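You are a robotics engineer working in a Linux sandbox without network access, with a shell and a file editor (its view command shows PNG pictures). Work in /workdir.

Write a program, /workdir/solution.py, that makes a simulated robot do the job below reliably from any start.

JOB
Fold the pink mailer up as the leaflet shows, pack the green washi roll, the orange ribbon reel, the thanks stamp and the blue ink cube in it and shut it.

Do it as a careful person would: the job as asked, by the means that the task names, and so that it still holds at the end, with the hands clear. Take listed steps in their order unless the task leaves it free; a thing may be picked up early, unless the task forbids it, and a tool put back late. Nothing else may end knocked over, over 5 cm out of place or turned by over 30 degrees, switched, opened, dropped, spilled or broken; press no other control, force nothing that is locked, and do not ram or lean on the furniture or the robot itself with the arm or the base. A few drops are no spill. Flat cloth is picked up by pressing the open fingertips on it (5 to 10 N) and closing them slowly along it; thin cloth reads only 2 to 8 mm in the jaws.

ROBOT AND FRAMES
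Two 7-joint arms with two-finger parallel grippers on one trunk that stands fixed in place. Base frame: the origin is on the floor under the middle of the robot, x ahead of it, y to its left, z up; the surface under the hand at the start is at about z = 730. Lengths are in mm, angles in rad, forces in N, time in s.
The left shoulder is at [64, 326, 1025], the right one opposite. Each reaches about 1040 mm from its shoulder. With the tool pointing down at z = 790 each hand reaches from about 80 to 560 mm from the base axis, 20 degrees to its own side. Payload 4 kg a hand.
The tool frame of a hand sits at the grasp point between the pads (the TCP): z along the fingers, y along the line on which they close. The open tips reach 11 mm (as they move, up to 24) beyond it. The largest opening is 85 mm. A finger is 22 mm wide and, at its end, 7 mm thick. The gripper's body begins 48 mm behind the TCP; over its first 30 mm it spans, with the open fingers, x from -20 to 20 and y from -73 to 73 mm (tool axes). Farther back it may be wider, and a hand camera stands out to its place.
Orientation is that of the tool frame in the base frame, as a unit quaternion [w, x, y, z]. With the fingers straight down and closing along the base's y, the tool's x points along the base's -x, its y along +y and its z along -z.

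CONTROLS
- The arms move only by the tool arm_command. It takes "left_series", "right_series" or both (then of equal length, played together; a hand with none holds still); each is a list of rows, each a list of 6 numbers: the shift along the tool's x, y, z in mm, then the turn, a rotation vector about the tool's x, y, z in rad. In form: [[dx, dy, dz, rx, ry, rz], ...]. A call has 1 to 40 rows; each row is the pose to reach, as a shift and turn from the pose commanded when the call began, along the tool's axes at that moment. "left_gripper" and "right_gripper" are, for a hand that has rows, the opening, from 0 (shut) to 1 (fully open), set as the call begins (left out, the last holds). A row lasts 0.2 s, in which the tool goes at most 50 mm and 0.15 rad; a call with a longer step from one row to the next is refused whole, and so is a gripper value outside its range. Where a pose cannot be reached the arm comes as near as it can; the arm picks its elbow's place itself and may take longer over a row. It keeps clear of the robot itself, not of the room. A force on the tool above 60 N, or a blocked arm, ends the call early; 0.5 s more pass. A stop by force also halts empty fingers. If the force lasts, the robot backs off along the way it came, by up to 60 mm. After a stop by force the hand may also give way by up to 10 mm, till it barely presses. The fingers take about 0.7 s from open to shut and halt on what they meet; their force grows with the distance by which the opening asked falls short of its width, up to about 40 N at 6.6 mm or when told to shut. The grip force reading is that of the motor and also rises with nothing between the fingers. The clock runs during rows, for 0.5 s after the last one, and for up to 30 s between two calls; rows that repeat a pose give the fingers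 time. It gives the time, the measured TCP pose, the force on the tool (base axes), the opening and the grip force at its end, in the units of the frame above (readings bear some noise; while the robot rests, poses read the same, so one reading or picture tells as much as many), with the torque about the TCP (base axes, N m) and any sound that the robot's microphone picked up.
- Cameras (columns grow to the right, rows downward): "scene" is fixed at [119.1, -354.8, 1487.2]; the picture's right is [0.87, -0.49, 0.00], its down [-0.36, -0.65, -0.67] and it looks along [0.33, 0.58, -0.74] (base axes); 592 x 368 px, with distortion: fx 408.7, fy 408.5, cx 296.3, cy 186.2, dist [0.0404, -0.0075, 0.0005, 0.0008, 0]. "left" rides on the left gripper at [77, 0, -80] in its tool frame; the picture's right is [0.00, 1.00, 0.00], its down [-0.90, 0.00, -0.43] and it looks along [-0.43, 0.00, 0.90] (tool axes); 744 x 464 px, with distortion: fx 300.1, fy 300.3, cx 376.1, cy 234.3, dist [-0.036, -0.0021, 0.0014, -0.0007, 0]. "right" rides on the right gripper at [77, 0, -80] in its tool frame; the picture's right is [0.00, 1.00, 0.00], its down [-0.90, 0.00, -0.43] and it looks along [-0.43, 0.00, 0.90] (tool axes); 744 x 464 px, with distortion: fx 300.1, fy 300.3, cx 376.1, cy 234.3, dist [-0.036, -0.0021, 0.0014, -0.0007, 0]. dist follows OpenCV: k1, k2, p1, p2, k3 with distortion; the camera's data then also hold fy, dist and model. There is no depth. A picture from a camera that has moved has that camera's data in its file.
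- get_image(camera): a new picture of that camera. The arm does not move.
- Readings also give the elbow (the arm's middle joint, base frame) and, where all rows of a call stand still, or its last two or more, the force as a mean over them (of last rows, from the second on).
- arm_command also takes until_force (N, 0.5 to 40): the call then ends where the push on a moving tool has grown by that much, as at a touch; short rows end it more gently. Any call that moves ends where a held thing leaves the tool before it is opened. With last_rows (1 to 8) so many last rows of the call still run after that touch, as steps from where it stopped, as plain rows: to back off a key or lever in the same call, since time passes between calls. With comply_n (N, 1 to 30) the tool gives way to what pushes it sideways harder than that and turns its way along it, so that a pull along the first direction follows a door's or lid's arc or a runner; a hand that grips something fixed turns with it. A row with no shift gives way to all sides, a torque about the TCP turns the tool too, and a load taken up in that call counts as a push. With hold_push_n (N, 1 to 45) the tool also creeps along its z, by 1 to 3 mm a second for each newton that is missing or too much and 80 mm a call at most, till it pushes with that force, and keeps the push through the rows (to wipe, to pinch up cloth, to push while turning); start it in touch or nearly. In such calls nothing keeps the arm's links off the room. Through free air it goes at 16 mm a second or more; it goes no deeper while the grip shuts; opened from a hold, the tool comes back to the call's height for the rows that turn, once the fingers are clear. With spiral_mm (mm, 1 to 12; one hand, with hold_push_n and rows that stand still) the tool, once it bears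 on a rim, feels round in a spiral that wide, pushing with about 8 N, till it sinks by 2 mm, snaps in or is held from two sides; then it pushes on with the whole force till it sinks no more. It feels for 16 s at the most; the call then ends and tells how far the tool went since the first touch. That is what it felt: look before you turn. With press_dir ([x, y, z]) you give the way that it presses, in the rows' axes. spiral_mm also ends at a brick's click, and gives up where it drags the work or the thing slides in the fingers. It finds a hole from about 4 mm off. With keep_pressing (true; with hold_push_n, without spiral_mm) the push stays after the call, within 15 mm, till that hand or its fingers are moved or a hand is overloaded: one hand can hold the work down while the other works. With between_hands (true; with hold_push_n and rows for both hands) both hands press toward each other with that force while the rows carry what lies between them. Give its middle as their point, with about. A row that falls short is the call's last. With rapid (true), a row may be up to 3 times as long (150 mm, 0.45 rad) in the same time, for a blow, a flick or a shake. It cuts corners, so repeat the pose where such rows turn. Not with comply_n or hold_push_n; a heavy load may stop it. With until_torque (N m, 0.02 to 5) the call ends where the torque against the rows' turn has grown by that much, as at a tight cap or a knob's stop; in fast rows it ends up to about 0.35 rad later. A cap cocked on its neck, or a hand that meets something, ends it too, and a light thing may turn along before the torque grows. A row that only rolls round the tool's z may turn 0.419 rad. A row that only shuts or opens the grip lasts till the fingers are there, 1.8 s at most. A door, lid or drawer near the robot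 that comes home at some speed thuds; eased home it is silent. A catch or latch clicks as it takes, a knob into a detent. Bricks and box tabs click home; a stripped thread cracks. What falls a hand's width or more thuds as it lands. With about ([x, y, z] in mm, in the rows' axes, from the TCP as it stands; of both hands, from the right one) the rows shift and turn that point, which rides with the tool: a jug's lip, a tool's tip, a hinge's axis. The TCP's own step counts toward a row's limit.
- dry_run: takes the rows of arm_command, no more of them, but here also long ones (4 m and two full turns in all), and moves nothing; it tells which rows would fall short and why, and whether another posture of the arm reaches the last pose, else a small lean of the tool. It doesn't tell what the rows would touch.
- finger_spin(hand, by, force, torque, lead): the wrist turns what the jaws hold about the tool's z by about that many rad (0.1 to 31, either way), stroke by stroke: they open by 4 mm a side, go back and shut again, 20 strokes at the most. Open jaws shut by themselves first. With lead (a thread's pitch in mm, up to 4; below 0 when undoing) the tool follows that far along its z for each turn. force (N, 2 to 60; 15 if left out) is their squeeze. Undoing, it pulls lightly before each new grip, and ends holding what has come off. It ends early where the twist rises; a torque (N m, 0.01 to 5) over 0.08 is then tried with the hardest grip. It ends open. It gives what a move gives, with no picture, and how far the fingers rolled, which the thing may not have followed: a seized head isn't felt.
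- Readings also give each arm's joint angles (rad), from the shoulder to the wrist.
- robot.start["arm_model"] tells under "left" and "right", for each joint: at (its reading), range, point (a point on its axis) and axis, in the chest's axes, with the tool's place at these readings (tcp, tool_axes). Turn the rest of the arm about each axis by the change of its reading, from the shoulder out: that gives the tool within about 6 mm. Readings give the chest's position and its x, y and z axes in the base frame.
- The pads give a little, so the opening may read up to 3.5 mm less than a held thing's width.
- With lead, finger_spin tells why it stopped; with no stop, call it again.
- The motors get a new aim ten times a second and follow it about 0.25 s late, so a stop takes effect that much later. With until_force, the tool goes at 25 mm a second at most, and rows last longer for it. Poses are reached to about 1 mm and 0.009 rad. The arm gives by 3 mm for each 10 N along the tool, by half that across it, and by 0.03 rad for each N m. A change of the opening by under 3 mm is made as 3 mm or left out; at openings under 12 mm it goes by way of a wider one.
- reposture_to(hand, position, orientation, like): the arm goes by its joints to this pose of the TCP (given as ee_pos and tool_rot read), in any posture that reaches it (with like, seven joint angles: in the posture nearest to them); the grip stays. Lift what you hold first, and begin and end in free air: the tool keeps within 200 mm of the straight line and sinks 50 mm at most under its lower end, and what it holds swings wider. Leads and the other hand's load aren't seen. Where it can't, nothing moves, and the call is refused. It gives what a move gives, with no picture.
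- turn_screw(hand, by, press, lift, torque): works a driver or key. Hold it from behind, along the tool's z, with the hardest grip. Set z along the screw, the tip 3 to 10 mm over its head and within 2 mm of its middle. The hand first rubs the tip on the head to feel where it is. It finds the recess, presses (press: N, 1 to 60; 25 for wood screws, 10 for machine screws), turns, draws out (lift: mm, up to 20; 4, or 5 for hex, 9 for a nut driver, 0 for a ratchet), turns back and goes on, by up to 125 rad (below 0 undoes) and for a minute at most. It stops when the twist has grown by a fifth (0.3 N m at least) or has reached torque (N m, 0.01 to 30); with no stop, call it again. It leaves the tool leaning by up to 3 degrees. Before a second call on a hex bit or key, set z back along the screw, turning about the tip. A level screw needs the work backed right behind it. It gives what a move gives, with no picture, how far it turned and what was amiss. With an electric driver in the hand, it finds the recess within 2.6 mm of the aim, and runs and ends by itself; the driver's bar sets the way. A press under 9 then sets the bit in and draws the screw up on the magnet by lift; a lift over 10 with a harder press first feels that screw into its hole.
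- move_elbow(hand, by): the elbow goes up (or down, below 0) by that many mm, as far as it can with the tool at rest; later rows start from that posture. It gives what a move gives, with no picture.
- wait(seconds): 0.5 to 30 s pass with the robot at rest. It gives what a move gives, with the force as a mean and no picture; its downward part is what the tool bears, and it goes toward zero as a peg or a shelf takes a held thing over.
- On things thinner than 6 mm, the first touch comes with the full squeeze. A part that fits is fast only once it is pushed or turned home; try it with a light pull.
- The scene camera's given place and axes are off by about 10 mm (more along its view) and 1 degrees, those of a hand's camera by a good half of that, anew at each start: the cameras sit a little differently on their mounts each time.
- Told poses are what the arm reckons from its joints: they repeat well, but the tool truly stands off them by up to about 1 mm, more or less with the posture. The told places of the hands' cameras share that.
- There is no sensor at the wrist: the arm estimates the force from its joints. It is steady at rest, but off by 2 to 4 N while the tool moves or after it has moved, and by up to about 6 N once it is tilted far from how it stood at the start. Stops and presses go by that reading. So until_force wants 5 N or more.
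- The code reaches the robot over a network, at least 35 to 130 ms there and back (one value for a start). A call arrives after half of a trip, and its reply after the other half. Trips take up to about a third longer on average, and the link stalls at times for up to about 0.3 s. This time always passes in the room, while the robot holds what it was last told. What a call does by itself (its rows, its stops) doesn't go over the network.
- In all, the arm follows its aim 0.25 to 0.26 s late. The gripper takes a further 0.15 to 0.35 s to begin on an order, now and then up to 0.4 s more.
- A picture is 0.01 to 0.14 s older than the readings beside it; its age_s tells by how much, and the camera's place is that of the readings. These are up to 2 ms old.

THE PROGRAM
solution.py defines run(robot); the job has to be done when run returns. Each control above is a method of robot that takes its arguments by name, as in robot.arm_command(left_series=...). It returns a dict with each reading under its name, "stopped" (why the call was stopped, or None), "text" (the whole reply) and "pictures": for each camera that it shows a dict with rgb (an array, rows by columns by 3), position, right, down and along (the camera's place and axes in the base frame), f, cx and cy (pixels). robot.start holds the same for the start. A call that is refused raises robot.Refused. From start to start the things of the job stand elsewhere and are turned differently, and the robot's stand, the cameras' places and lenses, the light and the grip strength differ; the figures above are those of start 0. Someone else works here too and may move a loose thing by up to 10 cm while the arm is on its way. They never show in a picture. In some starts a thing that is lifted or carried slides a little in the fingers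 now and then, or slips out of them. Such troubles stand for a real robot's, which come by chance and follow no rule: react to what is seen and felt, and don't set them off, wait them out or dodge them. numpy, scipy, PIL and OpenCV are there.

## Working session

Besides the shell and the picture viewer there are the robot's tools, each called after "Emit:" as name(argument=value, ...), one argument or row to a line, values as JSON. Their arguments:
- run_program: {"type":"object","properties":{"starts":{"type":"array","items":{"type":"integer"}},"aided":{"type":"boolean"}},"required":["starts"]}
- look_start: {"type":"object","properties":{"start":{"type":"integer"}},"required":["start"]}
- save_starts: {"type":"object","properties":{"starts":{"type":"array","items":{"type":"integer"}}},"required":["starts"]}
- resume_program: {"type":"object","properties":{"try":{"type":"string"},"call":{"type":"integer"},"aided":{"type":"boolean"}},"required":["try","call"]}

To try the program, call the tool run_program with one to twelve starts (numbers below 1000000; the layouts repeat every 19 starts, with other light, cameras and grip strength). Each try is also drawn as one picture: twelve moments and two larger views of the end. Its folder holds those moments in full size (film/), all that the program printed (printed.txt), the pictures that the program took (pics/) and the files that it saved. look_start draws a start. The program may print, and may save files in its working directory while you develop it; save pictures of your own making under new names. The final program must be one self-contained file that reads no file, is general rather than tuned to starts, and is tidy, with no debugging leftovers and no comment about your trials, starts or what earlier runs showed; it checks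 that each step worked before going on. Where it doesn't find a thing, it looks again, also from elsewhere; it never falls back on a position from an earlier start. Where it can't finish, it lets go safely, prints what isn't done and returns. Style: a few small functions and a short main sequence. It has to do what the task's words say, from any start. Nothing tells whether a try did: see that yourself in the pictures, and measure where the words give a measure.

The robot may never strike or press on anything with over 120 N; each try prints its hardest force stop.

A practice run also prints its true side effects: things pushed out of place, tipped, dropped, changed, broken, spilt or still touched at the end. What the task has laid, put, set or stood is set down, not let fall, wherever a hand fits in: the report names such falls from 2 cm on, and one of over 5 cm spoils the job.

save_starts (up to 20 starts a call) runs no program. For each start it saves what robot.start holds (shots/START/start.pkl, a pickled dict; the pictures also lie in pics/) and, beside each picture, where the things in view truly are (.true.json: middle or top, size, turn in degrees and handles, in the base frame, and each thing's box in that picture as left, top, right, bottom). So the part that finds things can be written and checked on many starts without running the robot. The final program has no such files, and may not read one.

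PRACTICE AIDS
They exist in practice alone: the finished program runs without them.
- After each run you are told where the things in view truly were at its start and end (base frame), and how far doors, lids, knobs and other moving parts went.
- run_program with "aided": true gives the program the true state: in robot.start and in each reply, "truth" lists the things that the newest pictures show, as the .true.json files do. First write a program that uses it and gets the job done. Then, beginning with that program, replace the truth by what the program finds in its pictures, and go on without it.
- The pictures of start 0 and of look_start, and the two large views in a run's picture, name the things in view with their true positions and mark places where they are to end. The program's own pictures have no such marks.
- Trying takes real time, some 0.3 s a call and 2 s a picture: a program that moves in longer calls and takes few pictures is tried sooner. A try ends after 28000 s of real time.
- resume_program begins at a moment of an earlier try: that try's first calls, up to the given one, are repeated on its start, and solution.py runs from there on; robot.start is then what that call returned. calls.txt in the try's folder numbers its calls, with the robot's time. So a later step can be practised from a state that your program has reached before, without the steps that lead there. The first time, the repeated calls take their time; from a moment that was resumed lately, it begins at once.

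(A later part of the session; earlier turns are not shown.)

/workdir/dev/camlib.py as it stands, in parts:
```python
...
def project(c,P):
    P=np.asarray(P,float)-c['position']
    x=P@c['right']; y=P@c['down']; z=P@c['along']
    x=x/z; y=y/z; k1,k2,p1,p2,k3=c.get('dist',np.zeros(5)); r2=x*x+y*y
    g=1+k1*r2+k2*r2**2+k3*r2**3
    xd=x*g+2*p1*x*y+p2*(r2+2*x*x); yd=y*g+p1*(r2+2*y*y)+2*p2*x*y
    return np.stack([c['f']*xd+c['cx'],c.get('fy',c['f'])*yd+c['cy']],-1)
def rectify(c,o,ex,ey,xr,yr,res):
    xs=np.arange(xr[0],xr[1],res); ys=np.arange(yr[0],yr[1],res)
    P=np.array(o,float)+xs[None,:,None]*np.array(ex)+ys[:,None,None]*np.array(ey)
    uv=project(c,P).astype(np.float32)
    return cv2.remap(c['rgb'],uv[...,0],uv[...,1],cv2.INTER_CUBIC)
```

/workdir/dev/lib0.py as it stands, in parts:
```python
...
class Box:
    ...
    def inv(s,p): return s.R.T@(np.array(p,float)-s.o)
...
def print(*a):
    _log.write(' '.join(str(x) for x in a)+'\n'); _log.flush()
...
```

```bash
cd /workdir
cat > dev/kin.py <<'E'
import numpy as np, pickle
from scipy.spatial.transform import Rotation as Rot
S0=pickle.load(open('/workdir/shots/0/start.pkl','rb'))
def fk(h,q,M=S0['arm_model']):
    m=M[h]; R=np.eye(3); t=np.zeros(3); pts=[]; axs=[]
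    for i in range(7):
        p=R@np.array(m['point'][i])+t; a=R@np.array(m['axis'][i]); pts.append(p+[0,0,1025]); axs.append(a)
        Q=Rot.from_rotvec(a/np.linalg.norm(a)*(q[i]-m['at'][i])).as_matrix()
        R=Q@R; t=Q@(t-p)+p
    return R@np.array(m['tcp'])+t+[0,0,1025], R@np.array(m['tool_axes']).T, np.array(pts), np.array(axs)
def ik(h,p,R,q0,qn=None,it=60):
    q=np.array(q0,float); lim=np.array(S0['arm_model'][h]['range'])
    for _ in range(it):
        pp,RR,pts,ax=fk(h,q)
        e=np.r_[(p-pp)/300,Rot.from_matrix(R@RR.T).as_rotvec()]
        J=np.vstack([np.cross(ax,pp-pts).T/300,ax.T])
        Ji=J.T@np.linalg.inv(J@J.T+1e-3*np.eye(6)); dq=Ji@e
        if qn is not None: dq+=(np.eye(7)-np.linalg.pinv(J)@J)@(qn-q)*0.2
        q=np.clip(q+dq*min(1,0.4/np.abs(dq).max()),lim[:,0],lim[:,1])
    return q,np.linalg.norm(e)*300
E
python3 - <<'E'
import sys,pickle; sys.path.insert(0,'dev')
from kin import *
np.set_printoptions(precision=2,suppress=True,linewidth=200)
for i in range(19):
    d=pickle.load(open(f'shots/{i}/start.pkl','rb'))
    print(i,*[f"{np.round(d[h+'_ee_pos']).astype(int)} {np.array(d[h+'_joint angles'])} {np.linalg.norm(fk(h,d[h+'_joint angles'])[0]-d[h+'_ee_pos']):.0f}" for h in ('left','right')],np.array(d['left_tool_rot'])[1:3])
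D=np.diag([-1.,1,-1])
for h,p in (('left',[450,300,900]),('right',[450,-100,900]),('right',[450,200,760])):
    for q7 in (1.5,-1.5):
        print(h,p,ik(h,np.array(p),D,[0,.5,0,1.7,0,1,q7],np.array([0,.5,0,1.7,0,1,q7])))
E
```

```text
0 [ 472  268 1021] [ 2.41 -0.84  1.45  1.63  0.83  1.62  2.18] 0 [ 534  -97 1017] [ 0.14  0.62 -0.59  1.19  0.33  1.43  2.44] 0 [0. 1.]
1 [ 522  346 1001] [ 0.51  0.49  0.85  1.52 -0.37  1.31 -2.76] 0 [ 518 -166 1017] [-0.07  0.54 -0.69  1.36  0.34  1.37  2.52] 0 [0. 1.]
2 [ 516  170 1040] [-0.06  0.51 -0.68  1.31  0.31  1.42  2.55] 1 [ 420 -187 1067] [-0.26  0.28 -0.84  1.56  0.21  1.4   2.55] 1 [0. 1.]
3 [ 511  185 1001] [-0.15  0.54 -0.75  1.44  0.37  1.31  2.51] 1 [ 493 -229 1062] [-0.43  0.54 -1.12  1.39  0.48  1.5   2.48] 0 [-0.  1.]
4 [544 302 993] [-0.53  0.69 -1.08  1.41  0.6   1.4   2.59] 1 [ 514 -175 1026] [-0.15  0.55 -0.82  1.36  0.4   1.4   2.48] 0 [-0.  1.]
5 [534 100 967] [ 0.17  0.63 -0.5   1.31  0.3   1.27  2.46] 0 [ 549 -302  990] [-0.51  0.69 -1.05  1.4   0.6   1.39  2.6 ] 0 [0. 1.]
6 [ 506  200 1024] [-0.36  0.65 -1.18  1.41  0.6   1.47  2.34] 1 [ 497 -221 1012] [-0.39  0.57 -1.05  1.49  0.5   1.36  2.45] 0 [-0.  1.]
7 [ 526  281 1000] [-0.55  0.7  -1.19  1.45  0.65  1.42  2.48] 0 [ 453  -77 1058] [ 0.33  0.41 -0.38  1.33  0.15  1.42  2.44] 1 [-0.  1.]
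8 [ 532  308 1013] [-0.59  0.69 -1.19  1.41  0.63  1.46  2.56] 1 [ 561 -280  972] [-0.48  0.79 -1.16  1.38  0.72  1.42  2.48] 1 [0. 1.]
9 [459  22 985] [ 0.64  0.51 -0.02  1.37  0.01  1.26  2.48] 1 [ 407 -472  971] [ 0.14  0.27  0.67  1.86 -0.19  1.08 -2.54] 1 [-0.  1.]
10 [537  87 990] [ 0.21  0.63 -0.48  1.23  0.28  1.35  2.47] 0 [ 540 -379  995] [ 0.58  0.69  1.25  1.47 -0.65  1.45 -2.47] 1 [0. 1.]
11 [ 484  246 1051] [-0.25  0.37 -0.65  1.46  0.23  1.38  2.74] 1 [ 495 -222 1040] [-0.4   0.55 -1.06  1.43  0.47  1.44  2.48] 0 [0. 1.]
12 [ 448  104 1035] [ 0.15  0.41 -0.56  1.45  0.22  1.35  2.42] 0 [ 488 -240  999] [-0.38  0.49 -0.9   1.57  0.4   1.27  2.57] 0 [0. 1.]
13 [ 537   82 1024] [ 0.22  0.62 -0.5   1.13  0.28  1.45  2.47] 1 [ 529 -289  987] [-0.51  0.64 -1.04  1.48  0.56  1.34  2.58] 0 [0. 1.]
14 [577 292 976] [-0.47  0.81 -1.13  1.32  0.72  1.44  2.54] 0 [ 448 -104 1048] [ 0.15  0.4  -0.56  1.42  0.21  1.38  2.42] 0 [0. 1.]
15 [535  96 995] [ 0.17  0.62 -0.53  1.24  0.3   1.36  2.46] 1 [ 507 -372 1042] [ 0.61  0.5   1.13  1.48 -0.45  1.45 -2.61] 0 [0. 1.]
16 [538  82 981] [ 0.21  0.65 -0.5   1.23  0.3   1.33  2.44] 0 [ 458 -429 1047] [ 0.57  0.39  1.18  1.59 -0.37  1.4  -2.5 ] 0 [-0.  1.]
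17 [ 446  115 1051] [ 0.15  0.37 -0.53  1.44  0.19  1.38  2.46] 1 [ 497 -218  972] [-0.3   0.55 -0.87  1.57  0.44  1.23  2.5 ] 1 [0. 1.]
18 [ 510  187 1048] [-0.11  0.48 -0.68  1.33  0.3   1.43  2.58] 1 [ 560 -284  976] [-0.47  0.75 -1.09  1.38  0.66  1.4   2.53] 1 [0. 1.]
left [450, 300, 900] (array([-0.26,  0.42, -0.46,  1.9 ,  0.24,  0.87,  2.83]), np.float64(5.559325754026968e-09))
left [450, 300, 900] (array([ 0.38,  0.39,  0.41,  1.92, -0.2 ,  0.87, -3.01]), np.float64(1.4399369898979639e-09))
right [450, -100, 900] (array([ 0.22,  0.54, -0.46,  1.7 ,  0.28,  0.97,  2.36]), np.float64(3.655379267231269e-11))
right [450, -100, 900] (array([ 1.  ,  0.56,  0.7 ,  1.73, -0.42,  1.01, -3.05]), np.float64(68.65066132839428))
right [450, 200, 760] (array([ 0.84,  1.13, -0.24,  0.92,  0.25,  1.12,  2.08]), np.float64(9.558510678116097e-11))
right [450, 200, 760] (array([ 1.2 ,  1.18,  0.72,  0.95, -0.71,  1.22, -3.05]), np.float64(203.7554280959674))
```

```bash
cd /workdir; ls; cat dev/lib0.py; cat dev/e1.py; cat dev/kin.py; cat dev/camlib.py; cat dev/p.sh; ls runs
```

```text
dev
pics
runs
shots
solution.py
start0
tmp
import numpy as np, cv2, pickle
from scipy.spatial.transform import Rotation as Rot, Slerp
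np.set_printoptions(precision=1, suppress=True, linewidth=200)
def quat2R(q): return Rot.from_quat([q[1],q[2],q[3],q[0]]).as_matrix()
def R2quat(R):
    q=Rot.from_matrix(R).as_quat(); return [q[3],q[0],q[1],q[2]]
def rot(axis,deg):
    a=np.array(axis,float); return Rot.from_rotvec(a/np.linalg.norm(a)*np.radians(deg)).as_matrix()
DOWN=np.diag([-1.,1,-1])
X,Y,Z=np.eye(3)
class Bot:
    def __init__(s,robot):
        s.r=robot; s.last=robot.start; s.cmd={}
        for h in ('left','right'): s.sync(h)
    def pose(s,h): return np.array(s.last[h+'_ee_pos'],float), quat2R(s.last[h+'_tool_rot'])
    def sync(s,h): s.cmd[h]=s.pose(h)
    def move(s,left=None,right=None,step=40,astep=0.13,hold=0,**kw):
        """left/right: list of (p,R) waypoints, equal count"""
        way={h:w for h,w in (('left',left),('right',right)) if w is not None}
        n=max(len(w) for w in way.values())
        rows={h:[] for h in way}; cur={h:s.cmd[h] for h in way}
        for k in range(n):
            tg={h:way[h][min(k,len(way[h])-1)] for h in way}
            m=1
            for h in way:
                m=max(m,int(np.ceil(np.linalg.norm(tg[h][0]-cur[h][0])/step-1e-6)),int(np.ceil(Rot.from_matrix(cur[h][1].T@tg[h][1]).magnitude()/astep-1e-6)))
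            for h in way:
                rv=Rot.from_matrix(cur[h][1].T@tg[h][1]).as_rotvec()
                for i in range(1,m+1):
                    rows[h].append((cur[h][0]+(np.array(tg[h][0],float)-cur[h][0])*i/m, cur[h][1]@Rot.from_rotvec(rv*i/m).as_matrix()))
                cur[h]=(np.array(tg[h][0],float),tg[h][1])
        for h in way: rows[h]+= [rows[h][-1]]*hold
        N=len(next(iter(rows.values())))
        for i0 in range(0,N,40):
            a=dict(kw)
            for h in way:
                p0,R0=s.cmd[h]
                a[h+'_series']=[[float(v) for v in (*(R0.T@(p-p0)),*Rot.from_matrix(R0.T@R).as_rotvec())] for p,R in rows[h][i0:i0+40]]
            s.last=s.r.arm_command(**a)
            for h in way: s.cmd[h]=rows[h][i0:i0+40][-1]
            extra=[l for l in s.last['text'].split('\n') if not l.startswith(('left_','right_','chest','clock','stops so far')) and 'joints allow' not in l]
            if extra: print('  TEXT',extra)
            if s.last['stopped'] or 'out of reach' in s.last['text']:
                print('STOPPED',s.last['stopped'])
                for h in (s.cmd if 'measured one' in s.last['text'] else way): s.sync(h)
                break
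        return s.last
    def pic(s,c,name=None):
        r=s.r.get_image(camera=c); p=r['pictures'][c]
        if 'truth' in r: s.last['truth']=r['truth']
        if name:
            cv2.imwrite(name+'.png',p['rgb'][...,::-1]); pickle.dump(r,open(name+'.pkl','wb'))
        return r
def unit(v): v=np.array(v,float); return v/np.linalg.norm(v)
def frame(z,x):
    z=unit(z); x=np.array(x,float); x=unit(x-z*(x@z)); return np.stack([x,np.cross(z,x),z],1)
TIP=24.
class Box:
    def __init__(s,c,yaw):
        s.o=np.array([c[0],c[1],730.]); s.R=rot(Z,yaw+90)
    def P(s,p): return s.o+s.R@np.array(p,float)
    def inv(s,p): return s.R.T@(np.array(p,float)-s.o)
    def tip(s,p,R,off=(0,0,TIP)):
        Rw=s.R@R; return s.P(p)-Rw@np.array(off,float),Rw
def truth(r): return {t['name'].replace('pink mailer ',''):t for t in r['truth']}
def getbox(r):
    m=truth(r)['pink mailer']; return Box(m['centre'],m['yaw'])
SH={'front wall':'F','back wall':'B','lid':'lid','tuck flap':'tuck','left front ear':'LFe','left back ear':'LBe','right front ear':'RFe','right back ear':'RBe','left outer wall':'Lo','left wall top':'Lt','left inner wall':'Li','right outer wall':'Ro','right wall top':'Rt','right inner wall':'Ri','left lid wing':'Lw','right lid wing':'Rw'}
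def rep(b,B,tag='',hands=('left','right')):
    r=b.last; t=truth(r); s=f"[{tag}] t={r['clock']:.0f} "
    for h in hands:
        p,R=b.pose(h); s+=f"{h[0]}:tip{B.inv(p+R[:,2]*TIP)} e{B.R.T@(p-b.cmd[h][0])} F{B.R.T@np.array(r[h+'_ft_force'])} w{r[h+'_gripper_width']} "
    if 'pink mailer' in t: m=t['pink mailer']; s+=f"| box {m['centre']} {m['yaw']} tilt {m['tilt']} "
    s+=' '.join(f"{SH[n]}={t[n]['now']:.1f}" for n in SH if n in t and abs(t[n]['now'])>0.6)
    for l in r['text'].split('\n'):
        if 'sound' in l or 'heard' in l: s+=' ## '+l
    print(s)
_log=open('log.txt','w')
def print(*a):
    _log.write(' '.join(str(x) for x in a)+'\n'); _log.flush()
CAM_OFF=np.array([77.,0,-80]); CAM_R=np.array([[0,1,0],[-.903,0,-.43],[-.43,0,.903]]).T
def campose(eye,target,down):
    a=unit(np.array(target,float)-eye); d=np.array(down,float); d=unit(d-a*(d@a)); C=np.stack([np.cross(d,a),d,a],1)
    R=Rot.from_matrix(C@CAM_R.T).as_matrix(); return np.array(eye,float)-R@CAM_OFF,R

def press(b,h,n=25):
    p,R=b.cmd[h]
    b.move(**{h:[(p,R)]},hold=5,hold_push_n=n,keep_pressing=True,press_dir=[float(v) for v in R.T@-Z])
def run(robot):
    b=Bot(robot); B=getbox(robot.start)
    RH=rot(X,30)@rot(Z,90)@DOWN; L=DOWN
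    b.move(right=[B.tip([-88,0,100],RH)],left=[B.tip([-88,170,100],L)],left_gripper=0,right_gripper=0)
    b.move(right=[B.tip([-88,0,9],RH)],left=[B.tip([-88,167,10],L)]); rep(b,B,'near')
    press(b,'right',25); b.pic('left','l0')
    def arc(th,pre,al=0):
        t=np.radians(th); r=61-pre
        return B.tip([-88,95+r*np.cos(t),r*np.sin(t)],rot(X,-al)@L,(0,-6.5,TIP))
    b.move(left=[B.tip([-88,167,0],L)]); rep(b,B,'down')
    b.move(left=[arc(0,7)],step=6); rep(b,B,'pre')
    for th in (2,4,6,9,12,16,22,30,45,60,75,90):
        b.move(left=[arc(th,7)]); rep(b,B,f'th{th}',['left'])
        if th>5 and truth(b.last)['left front ear']['now']<th/3: break
    b.pic('left','l1')
    for th in (80,70,60,45,30,20):
        if truth(b.last)['left front ear']['now']<10: break
        b.move(left=[arc(th,7)]); rep(b,B,f'th{th}',['left'])
    p,R=b.cmd['right']; q,_=b.cmd['left']
    L=rot(Z,90)@DOWN
    b.move(right=[(p+30*Z,R),B.tip([30,-20,30],RH),B.tip([30,-20,9],RH)],left=[(q+100*Z,DOWN),B.tip([-140,20,100],L),B.tip([-138,20,10],L)])
    press(b,'right',28); b.pic('left','l2'); B=getbox(b.last)
    def arc(th,pre,al=0):
        t=np.radians(th); r=62-pre
        return B.tip([-64-r*np.cos(t),20,r*np.sin(t)],rot(Y,-al)@L,(0,-6.5,TIP))
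    b.move(left=[B.tip([-138,20,-0.5],L)]); rep(b,B,'down')
    b.move(left=[arc(-.5,14)],step=6); rep(b,B,'pre')
    for th in (2,4,6,9,12,16,22,30,45,60,75,90):
        b.move(left=[arc(th,14)]); rep(b,B,f'th{th}',['left'])
        if th>5 and truth(b.last)['front wall']['now']<th/4: break
import numpy as np, pickle
from scipy.spatial.transform import Rotation as Rot
S0=pickle.load(open('/workdir/shots/0/start.pkl','rb'))
def fk(h,q,M=S0['arm_model']):
    m=M[h]; R=np.eye(3); t=np.zeros(3); pts=[]; axs=[]
    for i in range(7):
        p=R@np.array(m['point'][i])+t; a=R@np.array(m['axis'][i]); pts.append(p+[0,0,1025]); axs.append(a)
        Q=Rot.from_rotvec(a/np.linalg.norm(a)*(q[i]-m['at'][i])).as_matrix()
        R=Q@R; t=Q@(t-p)+p
    return R@np.array(m['tcp'])+t+[0,0,1025], R@np.array(m['tool_axes']).T, np.array(pts), np.array(axs)
def ik(h,p,R,q0,qn=None,it=60):
    q=np.array(q0,float); lim=np.array(S0['arm_model'][h]['range'])
    for _ in range(it):
        pp,RR,pts,ax=fk(h,q)
        e=np.r_[(p-pp)/300,Rot.from_matrix(R@RR.T).as_rotvec()]
        J=np.vstack([np.cross(ax,pp-pts).T/300,ax.T])
        Ji=J.T@np.linalg.inv(J@J.T+1e-3*np.eye(6)); dq=Ji@e
        if qn is not None: dq+=(np.eye(7)-np.linalg.pinv(J)@J)@(qn-q)*0.2
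        q=np.clip(q+dq*min(1,0.4/np.abs(dq).max()),lim[:,0],lim[:,1])
    return q,np.linalg.norm(e)*300
import numpy as np, cv2
def project(c,P):
    P=np.asarray(P,float)-c['position']
    x=P@c['right']; y=P@c['down']; z=P@c['along']
    x=x/z; y=y/z; k1,k2,p1,p2,k3=c.get('dist',np.zeros(5)); r2=x*x+y*y
    g=1+k1*r2+k2*r2**2+k3*r2**3
    xd=x*g+2*p1*x*y+p2*(r2+2*x*x); yd=y*g+p1*(r2+2*y*y)+2*p2*x*y
    return np.stack([c['f']*xd+c['cx'],c.get('fy',c['f'])*yd+c['cy']],-1)
def rectify(c,o,ex,ey,xr,yr,res):
    xs=np.arange(xr[0],xr[1],res); ys=np.arange(yr[0],yr[1],res)
    P=np.array(o,float)+xs[None,:,None]*np.array(ex)+ys[:,None,None]*np.array(ey)
    uv=project(c,P).astype(np.float32)
    return cv2.remap(c['rgb'],uv[...,0],uv[...,1],cv2.INTER_CUBIC)
#!/bin/bash
d=$(ls -d /workdir/runs/* | tail -1); echo $d; cut -c1-${2:-300} $d/log.txt | tail -${1:-100}
002_start13
003_start1
004_start16
005_start16
006_start5
007_start5
008_start5
009_start5
010_start5
011_start5
```

View /workdir/start0/pics/000_left.png

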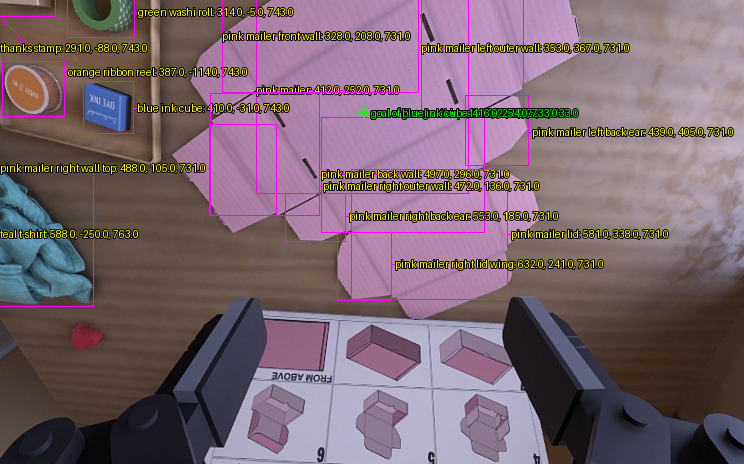

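View /workdir/start0/pics/000_scene.png

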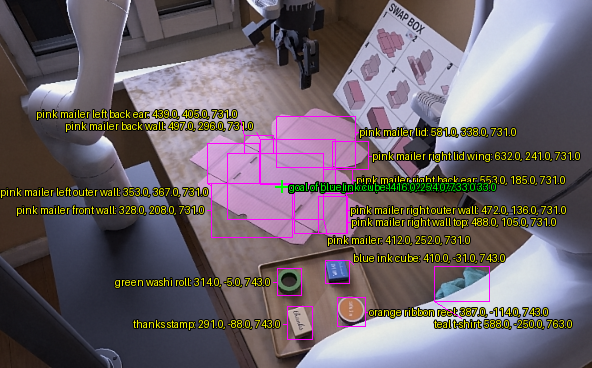

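```bash
cd /workdir; ls shots/0 shots/0/pics; python3 - <<'E'
import json,glob,numpy as np,pickle
for s in range(19):
    T={}
    for f in glob.glob(f'shots/{s}/pics/*.true.json'):
        j=json.load(open(f))
        j=j if isinstance(j,list) else j.get('things',j)
        for t in j: T[t['name']]=t
    if s==0:
        for n,t in T.items():
            if 'pink mailer ' not in n: print(n,{k:v for k,v in t.items() if k!='name'})
E
```

```text
shots/0:
pics
start.pkl

shots/0/pics:
000_left.json
000_left.png
000_left.true.json
000_right.json
000_right.png
000_right.true.json
000_scene.json
000_scene.png
000_scene.true.json
pink mailer {'centre': [412.0, 252.0, 731.0], 'size': [196.0, 128.0, 3.0], 'yaw': -63.0, 'tilt': 0, 'foot_top_z': [730.0, 733.0], 'box': [256, -7, 468, 193]}
green washi roll {'centre': [314.0, -5.0, 743.0], 'size': [49.0, 47.0, 18.0], 'yaw': 75.0, 'tilt': 0, 'foot_top_z': [734.0, 752.0], 'box': [67, -17, 134, 37]}
orange ribbon reel {'centre': [387.0, -114.0, 743.0], 'size': [50.0, 50.0, 18.0], 'yaw': -125.0, 'tilt': 0, 'foot_top_z': [734.0, 752.0], 'box': [2, 61, 64, 116]}
thanks stamp {'centre': [291.0, -88.0, 743.0], 'size': [50.0, 34.0, 19.0], 'yaw': -99.0, 'tilt': 0, 'foot_top_z': [734.0, 753.0], 'box': [-6, -9, 55, 16]}
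blue ink cube {'centre': [410.0, -31.0, 743.0], 'size': [40.0, 40.0, 18.0], 'yaw': -111.0, 'tilt': 0, 'foot_top_z': [734.0, 752.0], 'box': [83, 81, 133, 133]}
teal t-shirt {'centre': [588.0, -250.0, 763.0], 'corners': [[476.0, -214.0, 742.0], [571.0, -329.0, 800.0], [682.0, -309.0, 734.0], [653.0, -151.0, 741.0]], 'top_z': 834.0, 'own_corners': [[509.0, -197.0, 732.0], [684.0, -177.0, 735.0], [655.0, -245.0, 731.0], [566.0, -253.0, 731.0]], 'lies_open': 0.18, 'neck': [652.0, -267.0, 732.0], 'box': [-21, 167, 93, 306]}
```

```bash
cd /workdir; cat > tmp/ov.py <<'E'
import sys; sys.path.insert(0,'dev'); sys.path.insert(0,'tmp')
import pickle,numpy as np,cv2
from camlib import *
ims=[]
for s in range(19):
    S=pickle.load(open(f'shots/{s}/start.pkl','rb'))
    out=None
    for cam in ('scene','right','left'):
        c=S['pictures'][cam]
        # rows: x from 850 down to 100 ; cols: y from 750 to -450
        im=rectify(c,[850,750,730],[0,-1,0],[-1,0,0],(0,1200),(0,750),3.2)
        xs=np.arange(0,1200,3.2); ys=np.arange(0,750,3.2)
        P=np.array([850,750,730.])+xs[None,:,None]*np.array([0,-1,0])+ys[:,None,None]*np.array([-1,0,0])
        uv=project(c,P); H,W=c['rgb'].shape[:2]
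        ok=(uv[...,0]>2)&(uv[...,0]<W-2)&(uv[...,1]>2)&(uv[...,1]<(H-2 if cam=='scene' else 310))
        if out is None: out=im*ok[...,None]
        else: out=np.where(ok[...,None],im,out)
    out=np.ascontiguousarray(out.astype(np.uint8))
    px=lambda x,y:(int((750-y)/3.2),int((850-x)/3.2))
    cx,cy=360,300
    cv2.rectangle(out,px(cx-127,cy-233),px(cx+127,cy+233),(255,255,0),1); cv2.rectangle(out,px(cx+127,cy-142),px(cx+308,cy+142),(255,255,0),1)
    cv2.putText(out,str(s),(5,20),0,0.7,(255,255,0),2)
    ims.append(out)
ims.append(ims[0]*0)
M=np.vstack([np.hstack(ims[i*4:i*4+4]) for i in range(5)])
cv2.imwrite('tmp/ov.png',M[...,::-1]); print(M.shape)
E
python3 tmp/ov.py
```

```text
(1175, 1500, 3)
```

View /workdir/tmp/ov.png

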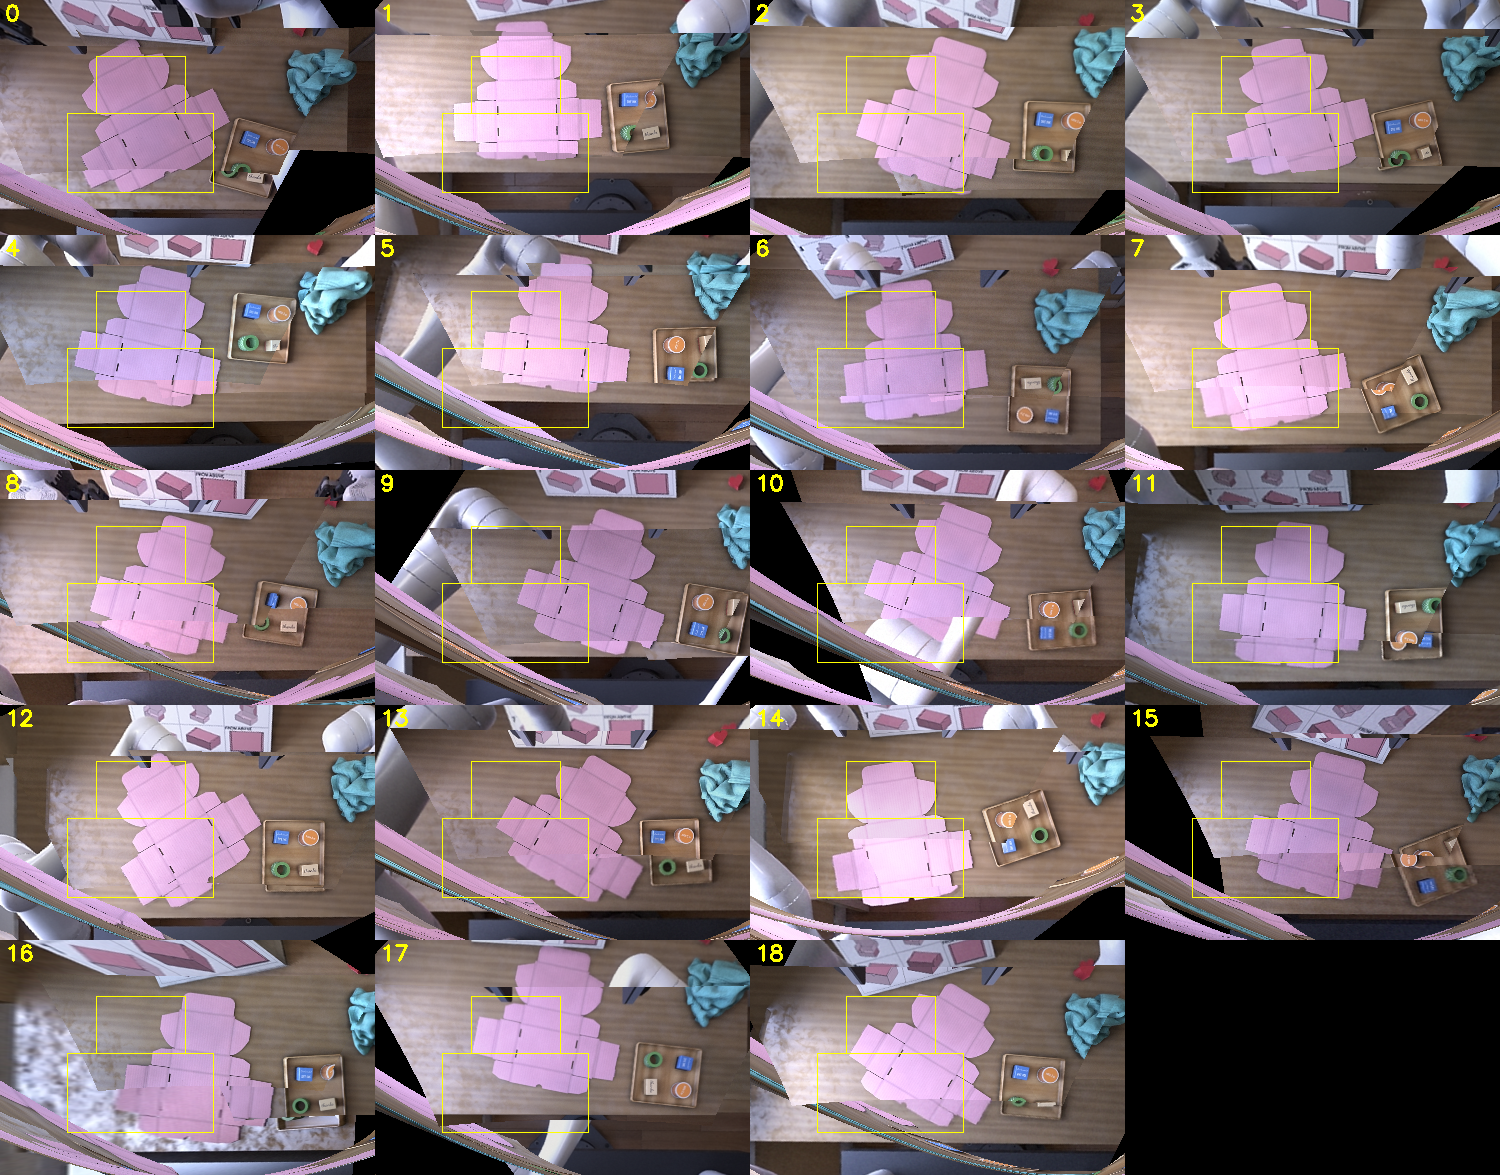

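```bash
cd /workdir; cat > tmp/k1.py <<'E'
import sys; sys.path.insert(0,'dev')
from kin import *
import pickle
np.set_printoptions(precision=2,suppress=True,linewidth=200)
for h in ('left','right'): print(h,np.array(S0['arm_model'][h]['range']).T, '\n', np.array(S0['arm_model'][h]['axis'])[0], np.array(S0['arm_model'][h]['point'])[:2])
for s in range(19):
    S=pickle.load(open(f'shots/{s}/start.pkl','rb'))
    print(s,np.array(S['left_joint angles']),np.round(S['left_elbow']),'|',np.array(S['right_joint angles']),np.round(S['right_elbow']))
E
python3 tmp/k1.py
```

```text
left [[-3.05 -2.2  -3.05  0.03 -3.05 -2.04 -3.05]
 [ 3.05  2.2   3.05  2.53  3.05  2.04  3.05]] 
 [ 0.  0. -1.] [[  60.   330.  -128.4]
 [  63.6  326.     0. ]]
right [[-3.05 -2.2  -3.05  0.03 -3.05 -2.04 -3.05]
 [ 3.05  2.2   3.05  2.53  3.05  2.04  3.05]] 
 [0. 0. 1.] [[  60.  -330.  -128.4]
 [  60.8 -335.3    0. ]]
0 [ 2.41 -0.84  1.45  1.63  0.83  1.62  2.18] [ 297.  529. 1310.] | [ 0.14  0.62 -0.59  1.19  0.33  1.43  2.44] [ 299. -302. 1370.]
1 [ 0.51  0.49  0.85  1.52 -0.37  1.31 -2.76] [ 239.  239. 1395.] | [-0.07  0.54 -0.69  1.36  0.34  1.37  2.52] [ 271. -350. 1388.]
2 [-0.06  0.51 -0.68  1.31  0.31  1.42  2.55] [ 261.  350. 1394.] | [-0.26  0.28 -0.84  1.56  0.21  1.4   2.55] [ 167. -367. 1430.]
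3 [-0.15  0.54 -0.75  1.44  0.37  1.31  2.51] [ 268.  368. 1389.] | [-0.43  0.54 -1.12  1.39  0.48  1.5   2.48] [ 249. -427. 1388.]
4 [-0.53  0.69 -1.08  1.41  0.6   1.4   2.59] [ 283.  471. 1352.] | [-0.15  0.55 -0.82  1.36  0.4   1.4   2.48] [ 273. -370. 1385.]
5 [ 0.17  0.63 -0.5   1.31  0.3   1.27  2.46] [ 303.  294. 1366.] | [-0.51  0.69 -1.05  1.4   0.6   1.39  2.6 ] [ 286. -467. 1352.]
6 [-0.36  0.65 -1.18  1.41  0.6   1.47  2.34] [ 292.  428. 1362.] | [-0.39  0.57 -1.05  1.49  0.5   1.36  2.45] [ 263. -423. 1382.]
7 [-0.55  0.7  -1.19  1.45  0.65  1.42  2.48] [ 282.  476. 1351.] | [ 0.33  0.41 -0.38  1.33  0.15  1.42  2.44] [ 219. -283. 1412.]
8 [-0.59  0.69 -1.19  1.41  0.63  1.46  2.56] [ 273.  484. 1354.] | [-0.48  0.79 -1.16  1.38  0.72  1.42  2.48] [ 318. -475. 1324.]
9 [ 0.64  0.51 -0.02  1.37  0.01  1.26  2.48] [ 228.  211. 1392.] | [ 0.14  0.27  0.67  1.86 -0.19  1.08 -2.54] [ 175. -320. 1430.]
10 [ 0.21  0.63 -0.48  1.23  0.28  1.35  2.47] [ 300.  284. 1367.] | [ 0.58  0.69  1.25  1.47 -0.65  1.45 -2.47] [ 293. -189. 1346.]
11 [-0.25  0.37 -0.65  1.46  0.23  1.38  2.74] [ 202.  374. 1418.] | [-0.4   0.55 -1.06  1.43  0.47  1.44  2.48] [ 254. -420. 1388.]
12 [ 0.15  0.41 -0.56  1.45  0.22  1.35  2.42] [ 222.  312. 1413.] | [-0.38  0.49 -0.9   1.57  0.4   1.27  2.57] [ 238. -410. 1398.]
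13 [ 0.22  0.62 -0.5   1.13  0.28  1.45  2.47] [ 297.  282. 1369.] | [-0.51  0.64 -1.04  1.48  0.56  1.34  2.58] [ 272. -459. 1365.]
14 [-0.47  0.81 -1.13  1.32  0.72  1.44  2.54] [ 322.  474. 1321.] | [ 0.15  0.4  -0.56  1.42  0.21  1.38  2.42] [ 219. -312. 1414.]
15 [ 0.17  0.62 -0.53  1.24  0.3   1.36  2.46] [ 300.  295. 1369.] | [ 0.61  0.5   1.13  1.48 -0.45  1.45 -2.61] [ 235. -220. 1392.]
16 [ 0.21  0.65 -0.5   1.23  0.3   1.33  2.44] [ 307.  283. 1362.] | [ 0.57  0.39  1.18  1.59 -0.37  1.4  -2.5 ] [ 206. -248. 1411.]
17 [ 0.15  0.37 -0.53  1.44  0.19  1.38  2.46] [ 209.  314. 1418.] | [-0.3   0.55 -0.87  1.57  0.44  1.23  2.5 ] [ 265. -402. 1386.]
18 [-0.11  0.48 -0.68  1.33  0.3   1.43  2.58] [ 249.  358. 1400.] | [-0.47  0.75 -1.09  1.38  0.66  1.4   2.53] [ 309. -466. 1336.]
```

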